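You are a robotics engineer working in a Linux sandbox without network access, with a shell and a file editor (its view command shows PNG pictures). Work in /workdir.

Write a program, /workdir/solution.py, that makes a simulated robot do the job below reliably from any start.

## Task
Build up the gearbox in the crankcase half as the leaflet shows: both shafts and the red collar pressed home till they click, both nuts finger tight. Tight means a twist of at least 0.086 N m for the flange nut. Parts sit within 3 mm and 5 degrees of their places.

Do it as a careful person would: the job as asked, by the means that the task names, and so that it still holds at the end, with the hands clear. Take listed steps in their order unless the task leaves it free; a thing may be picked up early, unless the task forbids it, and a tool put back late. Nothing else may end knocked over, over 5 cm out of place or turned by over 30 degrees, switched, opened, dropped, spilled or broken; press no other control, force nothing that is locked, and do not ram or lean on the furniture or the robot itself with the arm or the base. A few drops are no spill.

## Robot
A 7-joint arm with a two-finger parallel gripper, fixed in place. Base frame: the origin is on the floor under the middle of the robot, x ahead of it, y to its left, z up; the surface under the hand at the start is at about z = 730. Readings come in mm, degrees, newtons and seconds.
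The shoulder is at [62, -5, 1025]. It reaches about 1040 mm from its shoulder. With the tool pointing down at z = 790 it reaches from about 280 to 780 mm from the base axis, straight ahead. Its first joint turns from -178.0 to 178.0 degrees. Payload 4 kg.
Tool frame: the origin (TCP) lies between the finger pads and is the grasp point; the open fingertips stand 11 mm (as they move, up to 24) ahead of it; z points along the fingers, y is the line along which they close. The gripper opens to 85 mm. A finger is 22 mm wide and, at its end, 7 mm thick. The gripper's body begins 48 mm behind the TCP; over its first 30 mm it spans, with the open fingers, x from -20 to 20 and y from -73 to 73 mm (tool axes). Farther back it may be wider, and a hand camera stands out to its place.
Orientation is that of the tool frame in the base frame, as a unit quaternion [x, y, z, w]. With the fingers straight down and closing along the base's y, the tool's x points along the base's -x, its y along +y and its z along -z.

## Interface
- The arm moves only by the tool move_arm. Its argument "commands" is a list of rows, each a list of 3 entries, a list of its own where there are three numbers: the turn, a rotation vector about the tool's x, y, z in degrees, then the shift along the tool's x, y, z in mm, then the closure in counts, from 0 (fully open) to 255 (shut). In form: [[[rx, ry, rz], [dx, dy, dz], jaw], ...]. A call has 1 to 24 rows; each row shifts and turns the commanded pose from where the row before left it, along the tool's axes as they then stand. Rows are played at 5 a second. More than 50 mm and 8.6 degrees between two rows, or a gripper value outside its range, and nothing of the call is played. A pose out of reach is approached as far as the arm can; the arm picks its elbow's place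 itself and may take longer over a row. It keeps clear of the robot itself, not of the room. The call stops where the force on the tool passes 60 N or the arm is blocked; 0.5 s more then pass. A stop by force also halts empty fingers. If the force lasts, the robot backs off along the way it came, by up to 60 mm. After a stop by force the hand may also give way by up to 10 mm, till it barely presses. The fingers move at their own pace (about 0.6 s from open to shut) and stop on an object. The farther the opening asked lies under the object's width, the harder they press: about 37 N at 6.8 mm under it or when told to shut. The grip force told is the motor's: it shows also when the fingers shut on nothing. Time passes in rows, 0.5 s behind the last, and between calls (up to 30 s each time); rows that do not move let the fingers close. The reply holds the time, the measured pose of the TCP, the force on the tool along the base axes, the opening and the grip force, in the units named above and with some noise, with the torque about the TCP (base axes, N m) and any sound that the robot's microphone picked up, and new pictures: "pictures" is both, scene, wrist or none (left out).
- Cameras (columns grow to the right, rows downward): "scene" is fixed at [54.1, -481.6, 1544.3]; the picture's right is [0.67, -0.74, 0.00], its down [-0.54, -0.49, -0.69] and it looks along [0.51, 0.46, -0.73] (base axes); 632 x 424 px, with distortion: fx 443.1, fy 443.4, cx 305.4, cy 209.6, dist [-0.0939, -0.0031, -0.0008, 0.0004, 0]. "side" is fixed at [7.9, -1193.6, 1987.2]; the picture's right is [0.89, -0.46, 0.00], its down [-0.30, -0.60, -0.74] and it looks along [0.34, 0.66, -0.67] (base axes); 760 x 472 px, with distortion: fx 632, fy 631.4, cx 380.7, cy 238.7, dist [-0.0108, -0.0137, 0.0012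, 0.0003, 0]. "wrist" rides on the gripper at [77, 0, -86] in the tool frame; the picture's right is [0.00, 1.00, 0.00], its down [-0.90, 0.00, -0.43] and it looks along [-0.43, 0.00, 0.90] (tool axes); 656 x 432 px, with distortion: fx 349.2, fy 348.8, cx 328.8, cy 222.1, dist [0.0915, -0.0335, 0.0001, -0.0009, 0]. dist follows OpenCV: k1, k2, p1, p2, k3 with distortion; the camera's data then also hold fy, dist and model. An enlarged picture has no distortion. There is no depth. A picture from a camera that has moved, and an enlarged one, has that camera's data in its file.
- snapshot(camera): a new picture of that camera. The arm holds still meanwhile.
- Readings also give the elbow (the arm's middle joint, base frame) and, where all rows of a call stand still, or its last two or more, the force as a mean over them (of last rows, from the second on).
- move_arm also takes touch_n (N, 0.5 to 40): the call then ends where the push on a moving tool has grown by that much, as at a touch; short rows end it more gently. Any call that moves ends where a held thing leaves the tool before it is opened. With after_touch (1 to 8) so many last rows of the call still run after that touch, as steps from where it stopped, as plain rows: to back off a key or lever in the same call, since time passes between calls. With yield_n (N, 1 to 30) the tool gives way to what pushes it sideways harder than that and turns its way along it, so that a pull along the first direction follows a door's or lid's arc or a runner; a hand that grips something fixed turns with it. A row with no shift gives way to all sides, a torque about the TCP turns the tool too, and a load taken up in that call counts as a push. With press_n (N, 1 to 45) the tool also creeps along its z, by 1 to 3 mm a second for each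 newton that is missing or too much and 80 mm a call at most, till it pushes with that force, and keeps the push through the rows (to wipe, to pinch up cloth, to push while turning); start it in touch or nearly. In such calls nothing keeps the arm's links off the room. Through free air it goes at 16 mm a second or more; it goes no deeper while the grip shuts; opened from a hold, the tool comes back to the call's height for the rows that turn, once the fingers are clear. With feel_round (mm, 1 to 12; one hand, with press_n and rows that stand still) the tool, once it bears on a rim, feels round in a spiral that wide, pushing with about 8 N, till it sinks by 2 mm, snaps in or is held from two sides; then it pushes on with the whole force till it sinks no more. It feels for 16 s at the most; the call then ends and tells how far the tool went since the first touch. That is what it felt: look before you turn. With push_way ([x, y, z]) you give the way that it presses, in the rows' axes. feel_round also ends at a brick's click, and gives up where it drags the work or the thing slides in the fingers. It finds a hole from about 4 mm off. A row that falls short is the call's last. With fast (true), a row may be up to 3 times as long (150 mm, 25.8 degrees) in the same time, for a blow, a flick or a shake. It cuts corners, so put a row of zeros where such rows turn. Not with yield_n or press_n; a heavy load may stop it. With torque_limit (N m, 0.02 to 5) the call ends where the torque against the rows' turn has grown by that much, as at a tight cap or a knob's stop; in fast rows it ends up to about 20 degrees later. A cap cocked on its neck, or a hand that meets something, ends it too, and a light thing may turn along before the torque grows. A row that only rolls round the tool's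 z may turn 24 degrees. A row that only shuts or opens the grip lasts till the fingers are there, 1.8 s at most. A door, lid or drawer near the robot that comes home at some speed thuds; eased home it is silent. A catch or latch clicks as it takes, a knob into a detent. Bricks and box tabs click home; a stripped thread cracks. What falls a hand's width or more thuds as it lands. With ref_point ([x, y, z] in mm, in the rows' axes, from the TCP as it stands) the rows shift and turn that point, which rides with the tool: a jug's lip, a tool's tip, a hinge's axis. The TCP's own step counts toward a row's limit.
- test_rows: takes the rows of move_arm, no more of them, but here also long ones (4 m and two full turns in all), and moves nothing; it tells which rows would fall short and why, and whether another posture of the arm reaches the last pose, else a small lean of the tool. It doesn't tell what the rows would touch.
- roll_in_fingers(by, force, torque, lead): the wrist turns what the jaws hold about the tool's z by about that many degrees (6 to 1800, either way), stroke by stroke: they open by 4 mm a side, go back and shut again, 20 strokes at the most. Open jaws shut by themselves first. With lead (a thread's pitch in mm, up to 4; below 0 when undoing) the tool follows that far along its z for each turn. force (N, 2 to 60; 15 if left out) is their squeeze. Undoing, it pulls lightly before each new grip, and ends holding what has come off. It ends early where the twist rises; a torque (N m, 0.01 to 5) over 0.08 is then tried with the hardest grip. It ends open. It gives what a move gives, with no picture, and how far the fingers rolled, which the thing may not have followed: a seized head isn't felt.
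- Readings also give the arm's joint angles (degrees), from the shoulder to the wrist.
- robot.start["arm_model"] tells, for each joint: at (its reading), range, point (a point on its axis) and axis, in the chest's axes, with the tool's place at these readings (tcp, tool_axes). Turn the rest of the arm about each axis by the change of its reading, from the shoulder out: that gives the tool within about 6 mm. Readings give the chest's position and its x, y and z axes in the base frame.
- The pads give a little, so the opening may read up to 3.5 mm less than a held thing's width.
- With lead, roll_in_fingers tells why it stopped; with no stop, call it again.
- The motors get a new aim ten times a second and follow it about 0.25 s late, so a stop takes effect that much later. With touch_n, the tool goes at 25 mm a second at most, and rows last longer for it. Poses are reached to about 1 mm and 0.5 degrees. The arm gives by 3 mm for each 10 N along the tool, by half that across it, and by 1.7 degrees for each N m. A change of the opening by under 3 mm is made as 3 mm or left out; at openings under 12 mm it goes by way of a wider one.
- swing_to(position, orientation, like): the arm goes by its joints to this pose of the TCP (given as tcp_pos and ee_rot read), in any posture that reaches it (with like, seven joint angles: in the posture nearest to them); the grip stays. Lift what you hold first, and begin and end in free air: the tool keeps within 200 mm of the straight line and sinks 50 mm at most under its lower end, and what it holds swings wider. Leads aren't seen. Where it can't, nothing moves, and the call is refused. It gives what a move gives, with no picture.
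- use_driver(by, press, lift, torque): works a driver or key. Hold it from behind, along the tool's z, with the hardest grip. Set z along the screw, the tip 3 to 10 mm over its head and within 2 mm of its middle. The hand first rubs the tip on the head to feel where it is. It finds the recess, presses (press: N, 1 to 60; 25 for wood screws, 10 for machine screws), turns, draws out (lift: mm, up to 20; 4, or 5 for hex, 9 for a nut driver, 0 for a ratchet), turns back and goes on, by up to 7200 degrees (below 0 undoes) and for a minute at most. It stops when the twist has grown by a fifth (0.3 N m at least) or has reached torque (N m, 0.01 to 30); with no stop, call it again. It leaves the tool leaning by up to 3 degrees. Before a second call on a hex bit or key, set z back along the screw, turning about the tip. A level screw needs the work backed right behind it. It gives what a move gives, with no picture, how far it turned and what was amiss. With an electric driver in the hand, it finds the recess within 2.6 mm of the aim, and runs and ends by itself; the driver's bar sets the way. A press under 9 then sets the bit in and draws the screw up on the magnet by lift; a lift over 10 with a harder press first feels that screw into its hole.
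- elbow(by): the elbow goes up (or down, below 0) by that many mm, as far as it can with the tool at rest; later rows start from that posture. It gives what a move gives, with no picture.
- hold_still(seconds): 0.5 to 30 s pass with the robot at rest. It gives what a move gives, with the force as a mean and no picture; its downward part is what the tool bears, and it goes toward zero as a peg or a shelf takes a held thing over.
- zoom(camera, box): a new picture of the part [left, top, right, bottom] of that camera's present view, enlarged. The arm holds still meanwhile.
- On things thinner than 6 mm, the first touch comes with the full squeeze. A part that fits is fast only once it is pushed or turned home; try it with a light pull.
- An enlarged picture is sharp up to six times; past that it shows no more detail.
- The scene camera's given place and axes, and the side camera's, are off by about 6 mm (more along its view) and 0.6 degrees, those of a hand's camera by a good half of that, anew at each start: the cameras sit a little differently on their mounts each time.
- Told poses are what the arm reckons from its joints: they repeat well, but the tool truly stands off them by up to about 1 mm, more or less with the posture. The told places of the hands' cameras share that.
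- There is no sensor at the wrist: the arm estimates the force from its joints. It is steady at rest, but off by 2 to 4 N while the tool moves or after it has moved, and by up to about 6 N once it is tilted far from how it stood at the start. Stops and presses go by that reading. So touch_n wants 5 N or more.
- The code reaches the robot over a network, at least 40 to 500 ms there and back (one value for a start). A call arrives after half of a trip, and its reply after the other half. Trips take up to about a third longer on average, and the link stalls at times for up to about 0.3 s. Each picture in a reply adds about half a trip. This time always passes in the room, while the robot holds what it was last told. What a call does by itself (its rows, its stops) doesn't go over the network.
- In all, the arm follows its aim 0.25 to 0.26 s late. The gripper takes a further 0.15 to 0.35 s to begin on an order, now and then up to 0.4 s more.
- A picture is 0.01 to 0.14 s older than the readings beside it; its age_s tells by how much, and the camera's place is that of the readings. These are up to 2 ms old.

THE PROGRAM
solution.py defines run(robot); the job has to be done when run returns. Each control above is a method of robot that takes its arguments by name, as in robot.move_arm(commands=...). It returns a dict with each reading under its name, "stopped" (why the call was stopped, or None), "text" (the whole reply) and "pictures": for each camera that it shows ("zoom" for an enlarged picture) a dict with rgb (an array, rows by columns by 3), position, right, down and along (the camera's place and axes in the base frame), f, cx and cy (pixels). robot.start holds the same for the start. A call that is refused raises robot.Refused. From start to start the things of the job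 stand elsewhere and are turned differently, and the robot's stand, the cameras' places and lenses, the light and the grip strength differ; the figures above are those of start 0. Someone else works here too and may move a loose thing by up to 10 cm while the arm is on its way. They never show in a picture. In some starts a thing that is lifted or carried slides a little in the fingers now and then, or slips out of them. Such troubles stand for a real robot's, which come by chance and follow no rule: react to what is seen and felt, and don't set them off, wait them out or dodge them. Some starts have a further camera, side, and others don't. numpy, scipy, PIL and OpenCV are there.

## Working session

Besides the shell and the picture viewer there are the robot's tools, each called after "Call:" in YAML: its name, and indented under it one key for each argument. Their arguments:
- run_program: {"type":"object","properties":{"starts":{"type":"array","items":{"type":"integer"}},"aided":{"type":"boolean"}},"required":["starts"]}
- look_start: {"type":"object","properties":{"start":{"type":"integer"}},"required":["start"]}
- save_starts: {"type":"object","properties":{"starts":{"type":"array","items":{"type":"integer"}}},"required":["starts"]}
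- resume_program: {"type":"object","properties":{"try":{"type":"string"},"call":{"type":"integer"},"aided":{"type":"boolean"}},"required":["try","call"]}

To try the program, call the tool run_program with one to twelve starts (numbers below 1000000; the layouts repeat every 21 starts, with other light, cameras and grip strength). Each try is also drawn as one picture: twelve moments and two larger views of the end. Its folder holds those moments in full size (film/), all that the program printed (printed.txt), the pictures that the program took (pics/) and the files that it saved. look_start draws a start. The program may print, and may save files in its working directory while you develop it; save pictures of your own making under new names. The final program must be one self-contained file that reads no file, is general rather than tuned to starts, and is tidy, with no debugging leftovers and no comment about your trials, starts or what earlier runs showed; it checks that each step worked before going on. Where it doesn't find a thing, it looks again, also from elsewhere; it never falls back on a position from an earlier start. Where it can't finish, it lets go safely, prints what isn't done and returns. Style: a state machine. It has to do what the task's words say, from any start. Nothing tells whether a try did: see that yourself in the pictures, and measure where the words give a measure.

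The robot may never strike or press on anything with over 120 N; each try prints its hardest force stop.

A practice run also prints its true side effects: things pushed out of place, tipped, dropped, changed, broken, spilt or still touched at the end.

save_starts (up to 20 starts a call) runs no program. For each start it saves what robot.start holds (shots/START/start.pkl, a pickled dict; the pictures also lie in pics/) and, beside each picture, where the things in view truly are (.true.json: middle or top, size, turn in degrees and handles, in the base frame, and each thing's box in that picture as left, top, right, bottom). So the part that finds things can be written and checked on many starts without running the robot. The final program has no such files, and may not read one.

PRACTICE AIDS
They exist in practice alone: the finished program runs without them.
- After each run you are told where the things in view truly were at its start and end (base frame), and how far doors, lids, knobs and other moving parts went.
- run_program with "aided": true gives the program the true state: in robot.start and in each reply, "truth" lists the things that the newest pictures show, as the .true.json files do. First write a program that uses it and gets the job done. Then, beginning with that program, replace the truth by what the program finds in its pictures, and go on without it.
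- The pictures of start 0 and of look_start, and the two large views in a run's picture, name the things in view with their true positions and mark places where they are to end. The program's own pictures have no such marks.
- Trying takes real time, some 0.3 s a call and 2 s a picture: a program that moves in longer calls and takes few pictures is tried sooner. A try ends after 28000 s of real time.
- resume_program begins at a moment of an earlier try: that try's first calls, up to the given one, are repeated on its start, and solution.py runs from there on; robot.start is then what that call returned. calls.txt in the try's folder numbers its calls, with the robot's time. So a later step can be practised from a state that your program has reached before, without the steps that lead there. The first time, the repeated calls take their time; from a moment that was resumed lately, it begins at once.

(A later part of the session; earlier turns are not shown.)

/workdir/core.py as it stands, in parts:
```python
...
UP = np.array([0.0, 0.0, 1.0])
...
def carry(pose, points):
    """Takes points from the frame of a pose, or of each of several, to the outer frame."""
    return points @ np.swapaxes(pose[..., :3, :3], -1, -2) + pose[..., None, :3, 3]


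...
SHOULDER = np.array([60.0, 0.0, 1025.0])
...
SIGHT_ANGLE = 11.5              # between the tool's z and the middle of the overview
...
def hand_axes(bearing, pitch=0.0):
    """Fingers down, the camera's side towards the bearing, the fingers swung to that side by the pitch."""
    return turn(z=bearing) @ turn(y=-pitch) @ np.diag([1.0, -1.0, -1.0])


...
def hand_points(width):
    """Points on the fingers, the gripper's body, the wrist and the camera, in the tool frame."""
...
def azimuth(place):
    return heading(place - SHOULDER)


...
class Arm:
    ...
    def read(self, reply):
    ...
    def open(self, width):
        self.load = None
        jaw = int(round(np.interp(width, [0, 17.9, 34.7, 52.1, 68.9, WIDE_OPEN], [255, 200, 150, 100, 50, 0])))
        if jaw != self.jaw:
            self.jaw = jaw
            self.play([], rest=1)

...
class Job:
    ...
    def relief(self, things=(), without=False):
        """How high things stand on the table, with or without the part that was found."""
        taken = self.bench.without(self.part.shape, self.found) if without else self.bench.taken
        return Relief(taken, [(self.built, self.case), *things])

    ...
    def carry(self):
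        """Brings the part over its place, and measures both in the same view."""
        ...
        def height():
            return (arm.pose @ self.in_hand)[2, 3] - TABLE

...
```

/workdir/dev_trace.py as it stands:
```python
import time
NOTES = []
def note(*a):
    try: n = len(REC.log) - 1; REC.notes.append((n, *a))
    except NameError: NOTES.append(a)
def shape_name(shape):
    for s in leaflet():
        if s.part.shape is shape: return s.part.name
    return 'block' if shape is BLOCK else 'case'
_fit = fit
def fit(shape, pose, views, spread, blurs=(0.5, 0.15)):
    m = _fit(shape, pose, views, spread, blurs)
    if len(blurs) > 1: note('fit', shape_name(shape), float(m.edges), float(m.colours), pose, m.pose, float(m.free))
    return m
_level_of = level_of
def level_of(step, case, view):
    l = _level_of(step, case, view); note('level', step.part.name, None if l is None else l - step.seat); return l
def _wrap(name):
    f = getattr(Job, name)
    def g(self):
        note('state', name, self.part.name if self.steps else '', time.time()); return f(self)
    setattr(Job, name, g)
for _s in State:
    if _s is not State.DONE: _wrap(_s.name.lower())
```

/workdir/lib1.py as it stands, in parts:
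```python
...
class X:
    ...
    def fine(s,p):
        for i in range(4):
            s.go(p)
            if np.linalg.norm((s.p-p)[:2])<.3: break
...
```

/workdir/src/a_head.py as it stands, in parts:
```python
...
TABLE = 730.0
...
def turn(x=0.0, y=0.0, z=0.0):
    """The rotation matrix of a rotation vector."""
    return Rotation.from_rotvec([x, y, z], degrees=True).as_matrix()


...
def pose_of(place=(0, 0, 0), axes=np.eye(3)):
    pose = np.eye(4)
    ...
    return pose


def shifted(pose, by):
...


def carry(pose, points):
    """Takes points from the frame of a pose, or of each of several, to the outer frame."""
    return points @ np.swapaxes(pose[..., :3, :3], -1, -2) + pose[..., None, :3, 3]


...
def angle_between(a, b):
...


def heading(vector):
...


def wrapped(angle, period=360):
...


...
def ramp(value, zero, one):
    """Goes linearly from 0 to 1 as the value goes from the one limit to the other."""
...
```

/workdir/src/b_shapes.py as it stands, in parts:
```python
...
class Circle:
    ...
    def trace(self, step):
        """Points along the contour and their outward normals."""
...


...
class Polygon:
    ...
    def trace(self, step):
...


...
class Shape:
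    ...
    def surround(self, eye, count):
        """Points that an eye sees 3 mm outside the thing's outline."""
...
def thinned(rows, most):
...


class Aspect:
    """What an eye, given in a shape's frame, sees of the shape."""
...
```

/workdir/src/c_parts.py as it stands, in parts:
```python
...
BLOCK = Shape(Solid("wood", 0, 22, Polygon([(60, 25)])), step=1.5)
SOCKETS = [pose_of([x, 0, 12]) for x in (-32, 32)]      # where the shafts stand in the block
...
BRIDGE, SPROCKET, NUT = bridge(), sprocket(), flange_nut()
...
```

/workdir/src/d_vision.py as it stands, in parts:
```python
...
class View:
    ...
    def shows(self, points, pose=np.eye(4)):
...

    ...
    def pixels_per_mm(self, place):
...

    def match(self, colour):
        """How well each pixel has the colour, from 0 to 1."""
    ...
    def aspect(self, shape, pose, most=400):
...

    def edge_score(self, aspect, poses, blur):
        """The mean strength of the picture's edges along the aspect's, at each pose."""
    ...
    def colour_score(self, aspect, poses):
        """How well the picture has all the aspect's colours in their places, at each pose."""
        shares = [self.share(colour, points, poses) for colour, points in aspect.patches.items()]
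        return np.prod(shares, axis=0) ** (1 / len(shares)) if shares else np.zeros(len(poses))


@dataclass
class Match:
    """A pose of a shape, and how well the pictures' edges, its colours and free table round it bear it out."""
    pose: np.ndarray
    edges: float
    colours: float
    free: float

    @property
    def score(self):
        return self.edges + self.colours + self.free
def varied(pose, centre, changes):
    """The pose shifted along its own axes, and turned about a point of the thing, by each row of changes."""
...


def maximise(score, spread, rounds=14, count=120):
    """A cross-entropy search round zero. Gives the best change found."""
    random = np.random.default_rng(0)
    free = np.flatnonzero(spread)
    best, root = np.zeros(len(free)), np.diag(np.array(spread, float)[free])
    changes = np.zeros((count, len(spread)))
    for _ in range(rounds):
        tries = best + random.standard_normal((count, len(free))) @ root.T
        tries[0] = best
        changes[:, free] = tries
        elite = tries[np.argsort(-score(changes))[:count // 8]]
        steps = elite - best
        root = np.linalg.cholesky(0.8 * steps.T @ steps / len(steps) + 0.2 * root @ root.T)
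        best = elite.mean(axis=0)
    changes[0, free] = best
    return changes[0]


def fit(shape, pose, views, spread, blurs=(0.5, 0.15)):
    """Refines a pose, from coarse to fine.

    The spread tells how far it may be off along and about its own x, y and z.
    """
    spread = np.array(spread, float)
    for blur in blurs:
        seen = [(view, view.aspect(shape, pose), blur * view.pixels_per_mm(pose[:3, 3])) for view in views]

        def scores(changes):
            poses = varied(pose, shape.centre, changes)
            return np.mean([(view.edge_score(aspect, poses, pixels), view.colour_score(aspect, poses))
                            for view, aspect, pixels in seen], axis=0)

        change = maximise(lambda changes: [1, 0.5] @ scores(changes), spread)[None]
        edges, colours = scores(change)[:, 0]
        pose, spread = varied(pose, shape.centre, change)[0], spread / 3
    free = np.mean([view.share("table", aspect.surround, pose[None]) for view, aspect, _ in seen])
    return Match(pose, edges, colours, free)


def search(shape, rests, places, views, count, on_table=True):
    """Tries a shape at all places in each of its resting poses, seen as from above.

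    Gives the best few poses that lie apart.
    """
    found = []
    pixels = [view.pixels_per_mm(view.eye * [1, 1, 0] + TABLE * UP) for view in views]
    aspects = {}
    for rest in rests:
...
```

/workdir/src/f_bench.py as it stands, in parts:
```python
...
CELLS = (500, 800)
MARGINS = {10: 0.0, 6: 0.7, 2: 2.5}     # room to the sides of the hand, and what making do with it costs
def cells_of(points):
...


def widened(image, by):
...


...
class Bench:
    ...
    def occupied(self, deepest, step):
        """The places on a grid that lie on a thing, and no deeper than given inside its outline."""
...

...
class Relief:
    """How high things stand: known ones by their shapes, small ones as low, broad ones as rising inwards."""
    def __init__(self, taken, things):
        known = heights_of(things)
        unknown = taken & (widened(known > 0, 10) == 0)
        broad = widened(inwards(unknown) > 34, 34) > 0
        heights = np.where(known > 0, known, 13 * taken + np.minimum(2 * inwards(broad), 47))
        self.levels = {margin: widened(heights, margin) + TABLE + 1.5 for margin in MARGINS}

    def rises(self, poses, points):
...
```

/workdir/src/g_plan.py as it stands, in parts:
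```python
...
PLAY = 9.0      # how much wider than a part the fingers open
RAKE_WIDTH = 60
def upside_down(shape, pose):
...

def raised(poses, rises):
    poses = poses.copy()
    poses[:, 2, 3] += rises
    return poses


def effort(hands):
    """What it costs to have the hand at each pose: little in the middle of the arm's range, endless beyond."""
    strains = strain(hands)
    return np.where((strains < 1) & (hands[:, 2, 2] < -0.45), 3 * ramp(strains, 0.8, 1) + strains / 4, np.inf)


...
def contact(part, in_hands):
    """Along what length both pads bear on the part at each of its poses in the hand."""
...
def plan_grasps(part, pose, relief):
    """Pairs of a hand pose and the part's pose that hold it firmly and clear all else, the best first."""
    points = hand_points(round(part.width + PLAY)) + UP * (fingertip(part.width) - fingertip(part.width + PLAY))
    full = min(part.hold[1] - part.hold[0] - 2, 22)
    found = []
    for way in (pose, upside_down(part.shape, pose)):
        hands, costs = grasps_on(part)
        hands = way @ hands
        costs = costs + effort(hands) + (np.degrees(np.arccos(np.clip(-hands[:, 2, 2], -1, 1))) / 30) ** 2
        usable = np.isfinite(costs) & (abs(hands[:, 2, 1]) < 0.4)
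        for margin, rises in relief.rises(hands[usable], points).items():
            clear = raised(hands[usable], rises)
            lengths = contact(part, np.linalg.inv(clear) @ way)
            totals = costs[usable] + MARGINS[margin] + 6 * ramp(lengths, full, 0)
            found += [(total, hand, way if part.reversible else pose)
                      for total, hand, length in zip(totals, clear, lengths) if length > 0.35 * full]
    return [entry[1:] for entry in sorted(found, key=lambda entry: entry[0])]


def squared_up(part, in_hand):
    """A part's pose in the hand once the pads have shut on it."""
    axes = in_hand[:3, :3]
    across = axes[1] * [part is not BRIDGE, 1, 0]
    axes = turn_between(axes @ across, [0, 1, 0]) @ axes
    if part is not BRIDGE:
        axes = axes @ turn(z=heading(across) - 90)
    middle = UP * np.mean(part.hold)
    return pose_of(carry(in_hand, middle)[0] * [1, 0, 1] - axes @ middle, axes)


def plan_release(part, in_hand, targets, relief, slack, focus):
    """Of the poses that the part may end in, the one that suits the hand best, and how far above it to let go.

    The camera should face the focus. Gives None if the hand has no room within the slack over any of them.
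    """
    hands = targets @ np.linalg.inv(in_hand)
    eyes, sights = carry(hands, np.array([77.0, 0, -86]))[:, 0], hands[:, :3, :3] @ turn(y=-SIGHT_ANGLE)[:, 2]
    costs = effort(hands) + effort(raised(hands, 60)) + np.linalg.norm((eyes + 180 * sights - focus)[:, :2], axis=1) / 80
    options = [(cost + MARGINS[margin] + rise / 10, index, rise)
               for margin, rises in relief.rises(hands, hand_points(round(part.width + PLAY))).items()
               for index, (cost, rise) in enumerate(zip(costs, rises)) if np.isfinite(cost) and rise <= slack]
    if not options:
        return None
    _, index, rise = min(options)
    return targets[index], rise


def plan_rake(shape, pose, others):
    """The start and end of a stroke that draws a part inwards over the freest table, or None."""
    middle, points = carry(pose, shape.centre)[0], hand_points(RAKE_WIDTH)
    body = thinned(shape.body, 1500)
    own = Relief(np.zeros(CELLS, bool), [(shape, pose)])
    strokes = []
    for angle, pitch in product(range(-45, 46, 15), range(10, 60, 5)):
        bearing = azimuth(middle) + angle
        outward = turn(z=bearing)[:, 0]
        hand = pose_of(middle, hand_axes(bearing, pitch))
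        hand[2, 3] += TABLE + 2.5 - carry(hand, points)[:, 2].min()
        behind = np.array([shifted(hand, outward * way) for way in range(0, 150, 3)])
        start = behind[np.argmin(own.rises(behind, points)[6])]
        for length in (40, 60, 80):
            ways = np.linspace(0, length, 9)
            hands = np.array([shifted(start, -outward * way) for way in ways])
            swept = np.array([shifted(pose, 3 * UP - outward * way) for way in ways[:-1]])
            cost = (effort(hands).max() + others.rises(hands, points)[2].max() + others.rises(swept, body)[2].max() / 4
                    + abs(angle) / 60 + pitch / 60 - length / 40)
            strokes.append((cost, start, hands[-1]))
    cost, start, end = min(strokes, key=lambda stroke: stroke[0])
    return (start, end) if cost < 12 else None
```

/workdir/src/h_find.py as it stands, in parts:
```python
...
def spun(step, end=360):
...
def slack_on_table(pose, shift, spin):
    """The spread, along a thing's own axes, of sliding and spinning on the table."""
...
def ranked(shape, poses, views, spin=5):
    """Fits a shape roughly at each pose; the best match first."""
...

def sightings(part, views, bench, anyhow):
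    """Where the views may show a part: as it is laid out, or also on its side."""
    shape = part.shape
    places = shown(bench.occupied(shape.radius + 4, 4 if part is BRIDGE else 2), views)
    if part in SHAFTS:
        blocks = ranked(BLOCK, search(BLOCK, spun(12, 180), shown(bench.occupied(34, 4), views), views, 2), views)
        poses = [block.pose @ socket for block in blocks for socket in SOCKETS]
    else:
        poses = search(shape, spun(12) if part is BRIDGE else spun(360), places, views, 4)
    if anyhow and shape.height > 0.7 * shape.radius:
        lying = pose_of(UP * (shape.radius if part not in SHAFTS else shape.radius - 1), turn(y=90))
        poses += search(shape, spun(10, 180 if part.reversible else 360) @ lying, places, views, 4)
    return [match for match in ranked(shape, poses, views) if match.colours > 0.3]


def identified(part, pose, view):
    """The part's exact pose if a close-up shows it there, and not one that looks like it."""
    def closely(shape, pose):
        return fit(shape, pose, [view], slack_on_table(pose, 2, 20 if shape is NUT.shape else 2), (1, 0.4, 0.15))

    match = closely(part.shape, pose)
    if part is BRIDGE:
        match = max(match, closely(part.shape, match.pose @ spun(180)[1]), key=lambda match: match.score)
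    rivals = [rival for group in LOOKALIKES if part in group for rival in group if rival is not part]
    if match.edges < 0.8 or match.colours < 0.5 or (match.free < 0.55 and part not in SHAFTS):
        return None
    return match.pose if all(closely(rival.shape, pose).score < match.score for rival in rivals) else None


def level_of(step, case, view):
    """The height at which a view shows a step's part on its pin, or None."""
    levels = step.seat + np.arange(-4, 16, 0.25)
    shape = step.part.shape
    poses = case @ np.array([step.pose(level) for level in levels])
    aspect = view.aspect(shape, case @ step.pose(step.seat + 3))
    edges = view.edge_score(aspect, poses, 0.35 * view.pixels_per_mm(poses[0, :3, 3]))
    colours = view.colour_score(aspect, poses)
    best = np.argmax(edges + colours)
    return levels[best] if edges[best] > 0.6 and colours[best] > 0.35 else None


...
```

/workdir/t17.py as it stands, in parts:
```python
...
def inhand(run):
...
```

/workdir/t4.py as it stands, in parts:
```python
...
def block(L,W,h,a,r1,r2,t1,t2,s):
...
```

View /workdir/my/a.png

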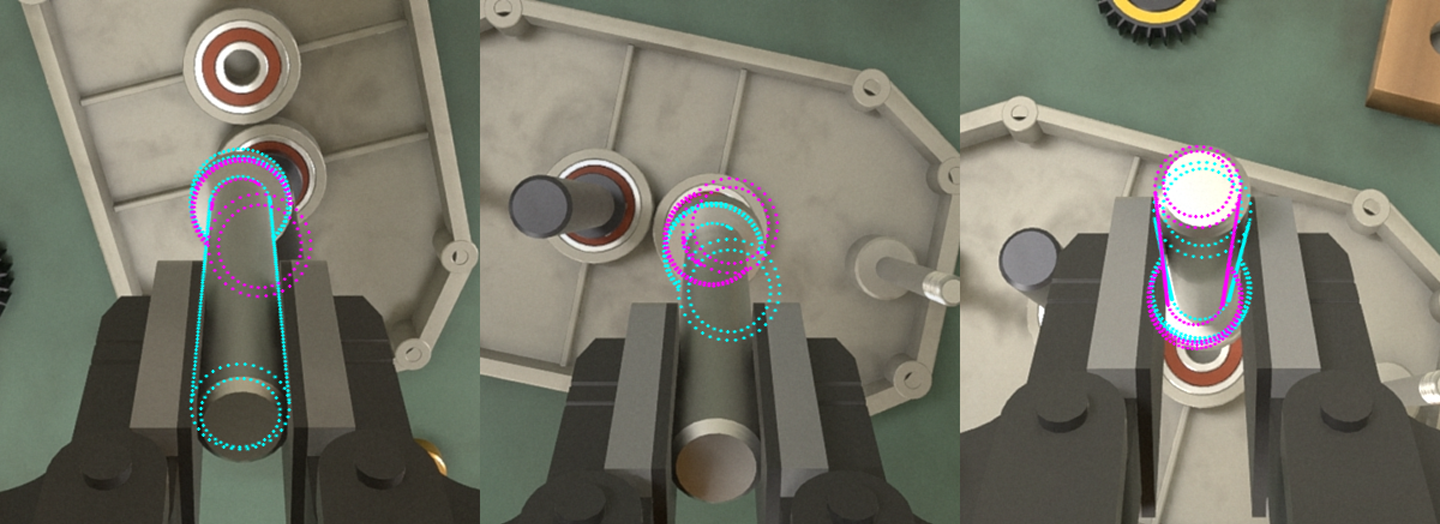

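```bash
cd /workdir && cat > t18.py <<'EOF'
from t17 import *
runs=[r[5:] for r in sorted(glob.glob('runs/01[45]_*'))]
S=[]
for run in runs:
    line=''
    for i,part,v,hand,w,p0,p1,e,c in inhand(run):
        d=np.linalg.inv(p0)@p1; g=UP*np.mean(part.hold); sh=carry(d,g)[0]-g; rv=Rotation.from_matrix(d[:3,:3]).as_rotvec(degrees=True)
        if abs(rv[1])>1.5 or np.linalg.norm(sh)>2.2 or e<1.0 or c<0.7: line+=f' {i} {part.name[:9]} {sh.round(1)} {rv[1]:.1f}° e{e:.2f} c{c:.2f};'
        S.append([*sh,rv[1]])
    print(run,line)
S=np.array(S); print(np.median(S,0),np.quantile(abs(S-np.median(S,0)),[.5,.9],axis=0))
EOF
python3 t18.py 2>&1 | grep -v "^end"
```

```text
014_start0  41 dark shaf [ 2.5 -0.1 -2. ] 1.4° e1.27 c1.00;
014_start3 
015_start1  41 dark shaf [ 3.3  0.2 -2.3] 1.9° e1.21 c0.82;
015_start10  348 distance  [ 3.3  0.  -3.3] -4.2° e0.96 c0.92;
015_start12  44 dark shaf [ 3.8  0.2 -1.9] 1.9° e1.14 c0.96; 79 bright sh [ 2.5  0.3 -1. ] 1.3° e1.00 c0.91; 230 green rin [ 0.3  0.5 -3.5] 0.0° e1.43 c0.97; 323 distance  [0.2 0.1 0.7] 0.1° e0.99 c0.74;
015_start3  117 red ringe [ 0.6 -0.7  3.5] -1.6° e1.26 c0.87; 363 distance  [ 0.8 -0.3 -0.6] -5.1° e1.01 c0.97;
015_start5  80 bright sh [-9.  -0.2 -1.5] -9.4° e1.07 c0.89; 121 red ringe [ 1.2  0.1 -0.6] -1.7° e0.99 c0.89; 218 green rin [-0.6  0.6  1.1] 0.7° e1.54 c0.69; 254 green rin [-1.5  0.6  1. ] -0.5° e1.55 c0.70; 511 flange nu [-1.5  0.3  2.1] 0.8° e1.09 c0.68; 589 front spr [-1.6 -0.1  1.6] 0.1° e1.27 c0.97; 610 red colla [ 1.2  0.  -0.6] -2.3° e1.24 c0.98;
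015_start7  77 bright sh [-16.5   1.7  -1.5] -17.4° e0.85 c0.94; 84 bright sh [-6.4 -1.  -7.5] -3.8° e0.64 c1.00; 102 bright sh [ -5.1  -0.7 -13.4] -4.9° e0.66 c0.97;
[-0.12 -0.07  0.61  0.09] [[0.45 0.36 0.49 0.36]
 [1.5  0.64 2.12 1.66]]
```

```bash
cd /workdir && f(){ python3 sm.py 015_start$1 $2 $3 -v | grep -E "^[0-9]+ (move|roll)" | sed -e 's/stopped in row/st/; s/the force on the tool changed.*/touch/' | cut -c1-150; echo; }; f 1 163 167; f 1 314 322; f 5 490 494; f 12 186 190; f 12 373 376; f 5 511 540; f 5 610 636
```

```text
163 move 2  t336 [668.8  15.2 864.4] F [1.  1.1 0.1] w37.1   
164 move 2  t337 [668.8  14.9 864.3] F [ 1.4  1.3 -0.1] w37.1   
165 move 7 {'touch_n': 6} t340 [668.5  15.5 858.4] F [1.2 0.7 1.2] w37.1 st 7: touch
166 move 3 {'press_n': 8, 'feel_round': 3} t351 [663.1  14.3 799.3] F [2.4 0.8 0.8] w37.1 st 3: it sank and bears again, or is held from two sides;   
167 move 1  t353 [663.   14.2 799.2] F [1.8 0.6 0.4] w46.1   

314 move 2  t651 [678.8 -23.  887.7] F [1.5 0.1 0.1] w39.2   
315 move 6 {'touch_n': 6} t653 [678.6 -22.9 879.1] F [1.6 1.2 1.2] w39.2   
316 move 24 {'touch_n': 6} t658 [678.8 -23.  830.1] F [ 1.8 -0.2  0.8] w39.2 st 23: touch
317 move 3 {'press_n': 8, 'feel_round': 3} t668 [677.7 -23.4 828.3] F [0.8 0.2 1.7] w39.2 st 3: it sank and bears again, or is held from two sides;   
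318 move 4 {'touch_n': 6} t669 [677.9 -23.3 828.3] F [1.5 0.1 1.4] w39.2 st 4: touch
319 move 3 {'press_n': 8, 'feel_round': 3} t677 [674.5 -24.  828.2] F [-2.4  0.2  3.1] w39.2 st 3: it sank and bears again, or is held from two sides;
320 move 4 {'touch_n': 6} t679 [674.6 -24.  828.2] F [-0.7  0.   2. ] w39.2 st 3: touch
321 move 3 {'press_n': 8, 'feel_round': 3} t687 [671.  -25.2 828.2] F [-3.7 -0.3  3.2] w39.2 st 3: it sank and bears again, or is held from two sides;
322 move 1  t689 [671.1 -25.2 828.3] F [3.  1.2 0.8] w48.2   

490 move 2  t984 [640.7  10.1 890.1] F [-0.9  1.   0.2] w29.7   
491 move 2  t986 [640.8  10.  891.2] F [-0.8  1.6  1. ] w29.7   
492 move 7 {'touch_n': 6} t988 [641.1  10.1 886.7] F [-1.4  1.7  1.9] w29.7 st 7: touch
493 move 3 {'press_n': 8, 'feel_round': 3} t992 [640.6  10.5 858.3] F [-2.   1.8  1.2] w29.7 st 3: it sank and bears again, or is held from two sides;
494 move 1  t993 [640.7  10.5 858.3] F [-1.7  1.9  0.6] w39.6   

186 move 4 {'touch_n': 9} t299 [618.5 -65.6 862.9] F [-1.  -1.3  0.3] w37.2   
187 move 2  t300 [618.4 -65.4 862.4] F [-1.4 -0.8 -0.2] w37.2   
188 move 7 {'touch_n': 6} t302 [617.7 -65.7 857.6] F [-0.8 -0.3  1.2] w37.2 st 7: touch
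189 move 3 {'press_n': 8, 'feel_round': 3} t307 [617.3 -65.6 798.4] F [-1.2 -0.2  2.8] w37.2 st 3: it sank and bears again, or is held from two sides;
190 move 1  t308 [617.2 -65.6 798.4] F [-1.  -0.2  2.5] w46.3   

373 move 2  t623 [620.8 -66.8 865.1] F [1.5 1.1 1.6] w18.7   
374 move 7 {'touch_n': 6} t624 [621.  -66.7 860.5] F [0.3 0.4 1.4] w18.7 st 7: touch
375 move 3 {'press_n': 8, 'feel_round': 3} t630 [620.2 -66.5 836.6] F [ 0.7 -1.   3. ] w18.5 st 3: it sank and bears again, or is held from two sides;
376 move 1  t631 [621.  -66.1 836.4] F [ 0.6 -0.9  1.6] w28.9   

512 move 3 {'touch_n': 9} t1032 [639.8 113.  874.5] F [-1.5 -0.6 -0.5] w12.9   
513 move 2  t1033 [639.9 112.9 873. ] F [-1.3 -1.1 -0.3] w12.9   
514 move 2  t1034 [640.4 111.9 874.4] F [-1.8 -1.2  0.3] w12.9   
515 move 2  t1036 [638.9 112.3 874.3] F [-1.5 -1.8  0.5] w12.9   
516 move 2  t1037 [639.9 113.1 874.1] F [-1.8 -1.7  1.5] w12.9   
517 move 7 {'touch_n': 6} t1039 [640.1 113.5 866.2] F [1.3 0.6 2.1] w12.9 st 7: touch
518 move 1  t1041 [639.5 112.3 866.1] F [-0.7 -1.1  1.7] w23.1   
519 move 5  t1042 [639.7 112.2 899.2] F [-1.6 -1.3  0.7] w23.1   
520 move 1  t1045 [639.7 112.3 899.1] F [-1.5 -1.4  0.6] w84.8   
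521 move 12  t1048 [632.8 112.9 958.7] F [-2.5 -0.7  1.2] w84.8   
524 move 1  t1051 [632.7 113.1 958.9] F [-2.7 -0.7  0.7] w23.1   
525 move 5  t1053 [640.5 113.2 899. ] F [-0.3 -0.7  2.4] w23.1   
526 move 3 {'touch_n': 9} t1055 [640.7 112.9 878.2] F [ 0.1 -0.3  1.8] w23.1   
527 move 2  t1056 [640.2 113.8 877.9] F [ 0.3 -0.5  0.9] w23.1   
528 move 6 {'touch_n': 8} t1058 [639.8 112.7 866. ] F [-1.9  0.5  0.4] w23.1   
529 move 2  t1059 [640.5 113.7 865.8] F [-1.4 -0.2  0.4] w23.1   
530 move 2  t1060 [640.8 112.6 865.8] F [-1.8 -0.1  0.7] w23.1   
531 move 2  t1062 [639.2 113.4 865.9] F [-1.7 -0.4  0.7] w23.1   
532 move 2  t1063 [640.6 113.  866.1] F [-1.4 -1.4  1.1] w23.1   
533 roll 0 {'by': 1800, 'force': 15, 'torque': 0.18, 'lead': 1.25} t1125 [640.5 113.7 864. ] F [-0.2 -0.5  2.3] w21.1   
534 roll 0 {'by': 1800, 'force': 15, 'torque': 0.18, 'lead': 1.25} t1196 [639.3 113.2 860.7] F [-2.6 -0.9  0.4] w20.5   
535 roll 0 {'by': 1800, 'force': 15, 'torque': 0.18, 'lead': 1.25} t1243 [639.4 112.8 859.3] F [-1.1 -1.2  0.5] w21.1 the twist at the wrist rose to t
536 move 5  t1245 [639.4 113.1 899.3] F [-2.3 -1.6  0.7] w24.4   
537 move 1  t1247 [639.6 113.1 899. ] F [-2.2 -1.7  0.8] w85.1   
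538 move 4  t1249 [633.3 113.1 959.5] F [-2.1 -0.4 -0.4] w85.1   

611 move 2 {'touch_n': 9} t1561 [640.6   8.4 889. ] F [-2.5 -0.3  0.5] w24.4   
612 move 2  t1562 [640.3   9.9 890.8] F [-2.  -0.1  0.3] w24.4   
613 move 2  t1563 [641.6   8.6 889.6] F [-1.9 -0.3  0. ] w24.4   
614 move 2  t1564 [641.1   9.2 891. ] F [-1.3 -0.5 -0.5] w24.4   
615 move 2  t1566 [640.3   8.9 889.8] F [-0.8 -0.7 -0.2] w24.4   
616 move 6 {'touch_n': 6} t1568 [641.2   8.9 880. ] F [-0.9 -1.   0.7] w24.4   
617 move 3 {'touch_n': 6} t1569 [641.    8.9 874.9] F [-0.2  0.1  1.9] w24.4   
618 move 1  t1570 [640.9   8.9 874.9] F [-0.2  0.4  1. ] w34.3   
619 move 4  t1572 [640.7   8.6 897.8] F [-1.1  0.3  0.1] w34.3   
620 move 1  t1574 [640.7   8.4 897.9] F [-1.2  0.2  0.3] w84.8   
621 move 12  t1577 [633.6   9.9 975.4] F [-3.9  0.   0.2] w84.8   
624 move 1  t1581 [633.6   9.8 975.5] F [-3.9 -0.1  0.4] w17.5   
625 move 14  t1584 [641.5   8.4 899.5] F [-2.3 -1.4  0.2] w17.5   
626 move 2 {'touch_n': 9} t1586 [641.2   9.5 887.8] F [-1.7 -0.1  1.8] w17.5   
627 move 2  t1587 [641.1   9.5 888.4] F [-1.5 -0.5  1.7] w17.5   
628 move 7 {'touch_n': 6} t1589 [640.9   8.5 883.5] F [-2.5  0.   5.4] w17.5   
629 move 4 {'press_n': 15} t1592 [642.3   8.4 883.2] F [-2.1  0.1 13.7] w17.2   
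630 move 4 {'press_n': 25} t1593 [642.6   8.3 882.1] F [-5.7 -0.9 24.3] w18.5  snap 
631 move 4  t1595 [640.3   8.6 883.1] F [-1.4  0.3  1.1] w17.2   
632 move 4  t1597 [643.3   7.9 899.4] F [-2.5  0.6 -0.7] w17.2   
633 move 1  t1598 [643.5   8.  899.5] F [-2.8 -0.7 -0.4] w85.1   
634 move 14  t1602 [633.7  10.  975.7] F [-2.9 -0.7 -0.9] w85.1   
```

```bash
cd /workdir && cat > ed.py <<'EOF'
def sub(p,a,b,n=1):
    s=open(p).read(); assert s.count(a)>=1,(p,a); open(p,'w').write(s.replace(a,b) if n==0 else s.replace(a,b,n))
def between(p,a,b,new):
    s=open(p).read(); i=s.index(a); j=s.index(b,i) if b else len(s); open(p,'w').write(s[:i]+new+s[j:])
EOF
python3 - <<'EOF'
from ed import *
p='src/d_vision.py'
sub(p,'''    """A cross-entropy search round zero. Gives the best change found."""''','''    """A cross-entropy search that prefers small changes. Gives the best change found."""''')
sub(p,'''        elite = tries[np.argsort(-score(changes))[:count // 8]]
''','''        elite = tries[np.argsort(0.012 * np.sum((tries / spread[free]) ** 2, axis=1) - score(changes))[:count // 8]]
''')
sub(p,"np.diag(np.array(spread, float)[free])","np.diag(spread[free])")
sub(p,'''def fit(shape, pose, views, spread, blurs=(0.5, 0.15)):
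    """Refines a pose, from coarse to fine.

    The spread tells how far it may be off along and about its own x, y and z.
    """
    spread = np.array(spread, float)
''','''def fit(shape, pose, views, spread, blurs=(0.5, 0.15), pivot=None):
    """Refines a pose, from coarse to fine.

    The spread tells how far it may be off along and about its own x, y and z.
    """
    spread, pivot = np.array(spread, float), shape.centre if pivot is None else pivot
''')
sub(p,"varied(pose, shape.centre, change","varied(pose, pivot, change",0)
between(p,"def search(",None,'''def laid(shape, rests, places):
    """For each way of lying, the poses that have the shape's middle over the places."""
    for rest in rests:
        poses = np.tile(rest, (len(places), 1, 1))
        poses[:, :3, 3] += places - carry(rest, shape.centre) * [1, 1, 0]
        yield poses


def search(shape, batches, views, count, on_table=True):
    """Tries batches of poses that differ only in place. Gives the best few that lie apart."""
    found, aspects = [], {}
    for poses in filter(len, batches):
        up = tuple(poses[0, 2, :3].round(3))
        if up not in aspects:
            aspects[up] = Aspect(shape, shape.centre + 400 * np.array(up), 48)
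        totals, weights = np.zeros((2, len(poses)))
        for view in views:
            weight = ramp(view.shows(aspects[up].surround[::2], poses).mean(axis=1), 0.6, 1) ** 2
            shown = np.flatnonzero(weight)
            for first in range(0, len(shown), 10000):
                chunk = shown[first:first + 10000]
                totals[chunk] += weight[chunk] * view.rough_score(aspects[up], poses[chunk], on_table)
            weights += weight
        totals /= np.maximum(weights, 0.7)
        found += [(totals[index], poses[index].copy()) for index in np.argsort(-totals)[:50 * count] if totals[index]]
    best, apart = [], np.clip(shape.radius, 10, 25)
    for _, pose in sorted(found, key=lambda entry: -entry[0]):
        if all(np.linalg.norm(carry(pose, shape.centre) - carry(other, shape.centre)) > apart for other in best):
            best.append(pose)
            if len(best) == count:
                break
    return best
''')
sub(p,'''        return np.prod(shares, axis=0) ** (1 / len(shares)) if shares else np.zeros(len(poses))
''','''        return np.prod(shares, axis=0) ** (1 / len(shares)) if shares else np.zeros(len(poses))

    def rough_score(self, aspect, poses, on_table):
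        """A quick score for many poses: only those with the right colours have their edges tried."""
        score = self.colour_score(aspect, poses)
        if on_table:
            score *= 0.3 + 0.7 * self.share("table", aspect.surround, poses)
        good = score > 0.15
        if good.any():
            blur = self.pixels_per_mm(self.eye * [1, 1, 0] + TABLE * UP) * (1 if on_table else 1.3)
            score[good] *= 0.5 * on_table + self.edge_score(aspect, poses[good], blur)
        return score * good
''')

p='src/f_bench.py'
sub(p,'''        self.levels = {margin: widened(heights, margin) + TABLE + 1.5 for margin in MARGINS}
''','''        self.ground = known + TABLE
        self.levels = {margin: widened(heights, margin) + TABLE + 1.5 for margin in MARGINS}
''')
open(p,'a').write('''
    def rested(self, shape, poses):
        """Poses that differ only in place, let down onto the known things; those that would topple are left out."""
        points = carry(poses, thinned(shape.body, 250))
        cells = cells_of(points)
        rises = (self.ground[cells] - points[..., 2]).max(axis=1)
        borne = self.levels[2][cells] + 1.5 > points[..., 2] + rises[:, None]
        sides = (points[0] - carry(poses[0], shape.centre))[:, :2] @ Circle(1).trace(1)[1].T > -3
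        return raised(poses, rises)[(borne @ sides).all(axis=1)]
''')
p='src/g_plan.py'
between(p,"def raised(","def effort","")
sub('src/a_head.py','def carry(','''def raised(poses, rises):
    poses = poses.copy()
    poses[:, 2, 3] += rises
    return poses


def carry(''')
between(p,"        for margin, rises in relief.rises(hands[usable], points)","def squared_up",'''        hands, best = hands[usable], {}
        for margin, rises in relief.rises(hands, points).items():
            clear = raised(hands, rises)
            lengths = contact(part, np.linalg.inv(clear) @ way)
            totals = costs[usable] + MARGINS[margin] + 6 * ramp(lengths, full, 0)
            for index in np.flatnonzero(lengths > 0.35 * full):
                if index not in best or totals[index] < best[index][0]:
                    best[index] = totals[index], clear[index], way if part.reversible else pose
        found += best.values()
    return [entry[1:] for entry in sorted(found, key=lambda entry: entry[0])]


''')
between(p,"    hands = targets @ np.linalg.inv(in_hand)",None,'''    hands = targets @ np.linalg.inv(in_hand)
    sights = hands[:, :3, :3] @ turn(y=-SIGHT_ANGLE)[:, 2]
    aside = np.linalg.norm((carry(hands, camera)[:, 0] + 180 * sights - focus)[:, :2], axis=1)
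    costs = effort(hands) + effort(raised(hands, 60)) + aside / 80
    usable = np.flatnonzero(np.isfinite(costs))
    options = [(costs[index] + MARGINS[margin] + rise / 10, index, rise)
               for margin, rises in relief.rises(hands[usable], hand_points(round(part.width + PLAY))).items()
               for index, rise in zip(usable, rises) if rise <= slack]
    if not options:
        return None
    _, index, rise = min(options)
    return targets[index], rise


def plan_rake(part, pose, others):
    """The start and end of a stroke that draws a part over free table to where it can be taken, or None."""
    middle, points = carry(pose, part.shape.centre)[0], hand_points(RAKE_WIDTH)
    body = thinned(part.shape.body, 1500)
    own = Relief(np.zeros(CELLS, bool), [(part.shape, pose)])
    strokes = []
    for angle, length in product(range(-60, 61, 15), (35, 60, 85, 110)):
        bearing = azimuth(middle) + angle
        outward = turn(z=bearing)[:, 0]
        swing = wrapped(bearing + 90 - heading(pose[:3, 0]), 180) * (part is BRIDGE)    # it squares up to the fingers
        swept = np.array([pose_of(pose[:3, 3] - outward * (length - 10) * share, turn(z=swing * share) @ pose[:3, :3])
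                          for share in np.linspace(0.2, 1, 7)])
        cost = (others.rises(raised(swept, 3), body)[2].max() / 3 + abs(swing) / 20 + length / 100
                + 4 * (not plan_grasps(part, swept[-1], others))
                + np.linalg.norm((swept[-1, :3, 3] - middle)[:2] + (middle - SHOULDER)[:2]) / 40
                - np.linalg.norm((middle - SHOULDER)[:2]) / 40)
        for pitch in range(15, 60, 10):
            hand = pose_of(middle, hand_axes(bearing, pitch))
            hand[2, 3] += TABLE + 2.5 - carry(hand, points)[:, 2].min()
            behind = np.array([shifted(hand, outward * way) for way in range(0, 150, 3)])
            start = behind[np.argmin(own.rises(behind, points)[6])]
            hands = np.array([shifted(start, -outward * way) for way in np.linspace(0, length, 12)])
            strokes.append((cost + effort(hands).max() + others.rises(hands, points)[2].max() + pitch / 60,
                            start, hands[-1]))
    cost, start, end = min(strokes, key=lambda stroke: stroke[0])
    return (start, end) if cost < 16 else None
''')
sub(p,"def plan_release(part, in_hand, targets, relief, slack, focus):","def plan_release(part, in_hand, targets, relief, slack, camera, focus):")
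sub(p,'''        cost = (others.rises(raised(swept, 3), body)[2].max() / 3 + abs(swing) / 20 + length / 100
                + 4 * (not plan_grasps(part, swept[-1], others))
                + np.linalg.norm((swept[-1, :3, 3] - middle)[:2] + (middle - SHOULDER)[:2]) / 40
                - np.linalg.norm((middle - SHOULDER)[:2]) / 40)
''','''        cost = (others.rises(raised(swept, 3), body)[2].max() / 3 + abs(swing) / 20
                + 4 * (not plan_grasps(part, swept[-1], others)) + length * (0.4 - np.cos(np.radians(angle))) / 40)
''')

p='src/h_find.py'
between(p,"def sightings(","def identified",'''def on_the_table(shape, axes):
    """The pose with these axes in which a shape touches the table at the origin's height."""
    return pose_of(-UP * (shape.body @ axes[2]).min(), axes)


@lru_cache
def rests_of(part):
    """The ways in which a part lies still on the table: upright, on its side, upside down."""
    shape, rests = part.shape, [np.eye(4)]
    if shape.height > 0.7 * shape.radius:
        sides = [on_the_table(shape, turn(y=tilt)) for tilt in np.arange(75, 105, 0.25)]
        rests.append(min(sides, key=lambda pose: carry(pose, shape.centre)[0, 2]))
    if part is NUT:
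        rests.append(upside_down(shape, np.eye(4)))
    return rests


def blocks_in(views, bench):
    places = shown(bench.occupied(34, 4), views)
    return ranked(BLOCK, search(BLOCK, laid(BLOCK, spun(12, 180), places), views, 2), views)


def sightings(part, views, bench, anyhow):
    """Where the views may show a part: as it is laid out, or also lying any other way on the table."""
    shape = part.shape
    places = shown(bench.occupied(shape.radius + 4, 4 if part is BRIDGE else 2), views)
    poses = [block.pose @ socket for block in blocks_in(views, bench) for socket in SOCKETS] if part in SHAFTS else []
    for rest in rests_of(part)[:3 if anyhow else part not in SHAFTS]:
        spins = spun(10 if part is BRIDGE or abs(rest[2, 2]) < 0.5 else 360)
        poses += search(shape, laid(shape, spins @ rest, places), views, 4)
    return [match for match in ranked(shape, poses, views) if match.colours > 0.3]


def attitudes(part):
    """Poses in which a part may lean: its axis in all directions, and the bridge at all spins too."""
    step, steepest = (20, 40) if part is BRIDGE else (12, 90 if part.reversible else 180)
    return [on_the_table(part.shape, turn(z=bearing) @ turn(y=tilt) @ spin[:3, :3])
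            for tilt in np.linspace(0, steepest, round(steepest / step) + 1)
            for bearing in np.linspace(0, 360, int(360 / step * np.sin(np.radians(tilt))) + 1, endpoint=False)
            for spin in spun(12 if part is BRIDGE else 360)]


def strays(part, views, places, relief):
    """Where the views may show a part that lies on or against other things."""
    shape = part.shape
    batches = (relief.rested(shape, poses) for poses in laid(shape, attitudes(part), places))
    matches = [fit(shape, pose, views, [2, 2, 2, 6, 6, 6], (1.3, 0.6))
               for pose in search(shape, batches, views, 12, on_table=False)]
    return sorted(matches, key=lambda match: -match.edges * match.colours)


''')
sub(p,'''    if match.edges < 0.8 or match.colours < 0.5 or (match.free < 0.55 and part not in SHAFTS):
        return None
    return match.pose if all(closely(rival.shape, pose).score < match.score for rival in rivals) else None
''','''    if match.edges < 0.8 or match.colours < 0.5 or match.free < least_free:
        return None
    return match.pose if all(closely(rival.shape, pose).score < match.score for rival in rivals) else None
''')
sub(p,'''def identified(part, pose, view):
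    """The part's exact pose if a close-up shows it there, and not one that looks like it."""
    def closely(shape, pose):
        return fit(shape, pose, [view], slack_on_table(pose, 2, 20 if shape is NUT.shape else 2), (1, 0.4, 0.15))
''','''def identified(part, pose, views, spread, least_free):
    """The part's exact pose if close-ups show it there, and not one that looks like it."""
    def closely(shape, pose):
        return fit(shape, pose, views, [*spread[:5], 20 if shape is NUT.shape else spread[5]], (1, 0.4, 0.15))
''')
sub(p,'''def level_of(''','''def in_the_fingers(part, pose, view):
    """A held part where a close-up shows it: near the pose expected, unless it has plainly slid."""
    spin, pivot = 20 if part is NUT else 1, UP * np.mean(part.hold)
    kept = fit(part.shape, pose, [view], [1.2, 0.7, 1.2, 0, 0.6, spin], (0.7, 0.3, 0.15), pivot)
    slid = fit(part.shape, pose, [view], [3.5, 1, 3.5, 0, 4, spin], (1.3, 0.5, 0.15), pivot)
    return slid if slid.edges > kept.edges + 0.12 else kept


def level_of(''')
sub('dev_trace.py','''def fit(shape, pose, views, spread, blurs=(0.5, 0.15)):
    m = _fit(shape, pose, views, spread, blurs)''','''def fit(shape, pose, views, spread, blurs=(0.5, 0.15), pivot=None):
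    m = _fit(shape, pose, views, spread, blurs, pivot)''')
EOF
python3 mk.py; cat > t19.py <<'EOF'
from t17 import *
runs=[r[5:] for r in sorted(glob.glob('runs/01[45]_*'))]
S=[];rg=np.random.default_rng(0); bad=0;n=0
for run in runs:
    line=''
    for i,part,v,hand,w,p0,p1,e,c in inhand(run):
        if run=='015_start7' and i>80: continue
        m=in_the_fingers(part,p0,v); p1=m.pose; e=m.edges; c=m.colours
        d=np.linalg.inv(p0)@p1; g=UP*np.mean(part.hold); sh=carry(d,g)[0]-g; rv=Rotation.from_matrix(d[:3,:3]).as_rotvec(degrees=True)
        if abs(rv[1])>1.5 or np.linalg.norm(sh)>2.2 or e<1.0 or c<0.7: line+=f' {i} {part.name[:9]} {sh.round(1)} {rv[1]:.1f}° e{e:.2f} c{c:.2f};'
        S.append([*sh,rv[1]])
        q=varied(p0,g,rg.normal(0,1,(1,6))*[3,0,3,0,4,0])[0]; m2=in_the_fingers(part,q,v); n+=1
        err=np.linalg.inv(p1)@m2.pose
        if np.linalg.norm(err[:2,3])>1.3 or angle_between(err[:3,2],UP)>3: bad+=1; line+=f' [LOST {part.name[:11]} {err[:3,3].round(1)} {angle_between(err[:3,2],UP):.0f}° e{m2.edges:.2f}/{e:.2f}]'
    print(run,line)
S=np.array(S); print(np.median(S,0),np.quantile(abs(S-np.median(S,0)),[.5,.9],axis=0),bad,n)
EOF
python3 t19.py 2>&1 | grep -v "^end"
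```

```text
014_start0  [LOST yellow ring [ 1.8  0.1 -1.8] 2° e1.19/1.47]
014_start3 
015_start1  [LOST bright shaf [-2.5  0.1  3.4] 3° e1.01/1.12] [LOST blue ringed [-1.4 -0.   1.7] 1° e1.27/1.40]
015_start10  [LOST distance tu [ 1.8  0.1 -0.3] 2° e0.97/1.06] [LOST distance tu [ 3.4 -0.1 -0.1] 3° e0.84/1.03] [LOST large space [ 1.7  0.1 -1.8] 2° e1.02/1.24]
015_start12  [LOST dark shaft [ 4.4 -0.2 -9.6] 4° e0.88/1.01] 230 green rin [ 0.   0.5 -3.1] 0.4° e1.41 c0.97; 323 distance  [0.3 0.  0.5] 0.2° e0.98 c0.74; [LOST small space [ 0.1 -0.  -1.3] 3° e0.93/1.10]
015_start3  117 red ringe [ 1.6 -0.7  2. ] -2.6° e1.14 c0.90; [LOST distance tu [ 6.2  0.  -1.2] 6° e0.89/1.17]
015_start5  [LOST dark shaft [ 0.6 -0.1  2.2] 4° e1.00/1.02] 80 bright sh [ 0.4  0.5 -0.1] 0.4° e1.18 c0.70; [LOST bright shaf [ 2.1  0.  -7.5] 2° e0.98/1.18] [LOST red ringed  [ 4.8 -0.4 -4.6] 7° e0.82/1.06] 254 green rin [-1.6  0.6  1. ] -0.4° e1.54 c0.70; [LOST small space [ 3.2 -0.2 -3.5] 4° e0.86/1.04] 511 flange nu [ 0.2  0.3 -0.1] -0.1° e0.95 c0.73; [LOST flange nut [ 1.5  0.  -2.4] 1° e0.78/0.95] [LOST flange nut [-1.8 -0.9  2.4] 4° e0.77/1.04]
015_start7  77 bright sh [0.5 0.4 1.8] 0.6° e1.15 c0.67;
[ 0.17 -0.02  0.45  0.01] [[0.37 0.35 0.38 0.13]
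 [0.86 0.64 0.84 0.59]] 15 99
```

```bash
cd /workdir && cat > t20.py <<'EOF'
from t17 import *
import core
runs=[r[5:] for r in sorted(glob.glob('runs/01[45]_*'))]
D=[x for run in runs for x in inhand(run) if not(run=='015_start7' and x[0]>80)]
def A(part,pose,view,margin=0.12):
    spin, pivot = 20 if part is NUT else 1, UP * np.mean(part.hold)
    kept = fit(part.shape, pose, [view], [1.2, 0.7, 1.2, 0, 0.6, spin], (0.7, 0.3, 0.15), pivot)
    slid = fit(part.shape, pose, [view], [3.5, 1, 3.5, 0, 4, spin], (1.3, 0.6), pivot)
    slid = fit(part.shape, slid.pose, [view], [1.5, 0.3, 1.5, 0, 2, spin/4], (0.4, 0.15), pivot)
    return kept,slid
def B(part,pose,view):
    spin, pivot = 20 if part is NUT else 1, UP * np.mean(part.hold)
    kept = fit(part.shape, pose, [view], [1.2, 0.7, 1.2, 0, 0.6, spin], (0.7, 0.3, 0.15), pivot)
    starts=varied(pose,pivot,np.array([[0,0,0,0,t,0] for t in (-5,0,5)],float))
    slid=max((fit(part.shape, p, [view], [3.5, 1, 3.5, 0, 2.5, spin], (1.2, 0.5), pivot) for p in starts),key=lambda m:m.edges+m.colours/2)
    slid = fit(part.shape, slid.pose, [view], [1.5, 0.3, 1.5, 0, 1.5, spin/4], (0.35, 0.15), pivot)
    return kept,slid
for f in (A,B):
    rg=np.random.default_rng(0); R=[]; t=time.time()
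    for i,part,v,hand,w,p0,p1,e,c in D:
        k,s=f(part,p0,v); q=varied(p0,UP*np.mean(part.hold),rg.normal(0,1,(1,6))*[3,0,3,0,4,0])[0]; k2,s2=f(part,q,v)
        bad=lambda m:(lambda err:np.linalg.norm(err[:2,3])>1.3 or angle_between(err[:3,2],UP)>3)(np.linalg.inv(k.pose)@m.pose)
        R.append([s.edges-k.edges,bad(s),s2.edges-k2.edges,bad(k2),bad(s2)])
    R=np.array(R,float)
    print(f.__name__,round((time.time()-t)/len(D)/2,2),[(m,int(((R[:,0]>m)*R[:,1]).sum()),int(np.where(R[:,2]>m,R[:,4],R[:,3]).sum())) for m in (0,.04,.08,.12)])
EOF
python3 t20.py 2>&1 | grep -v "^end"
```

```text
Still running in the background as job /tmp/bash_jobs.1000/5c3242012b32 (pid 4819).
```

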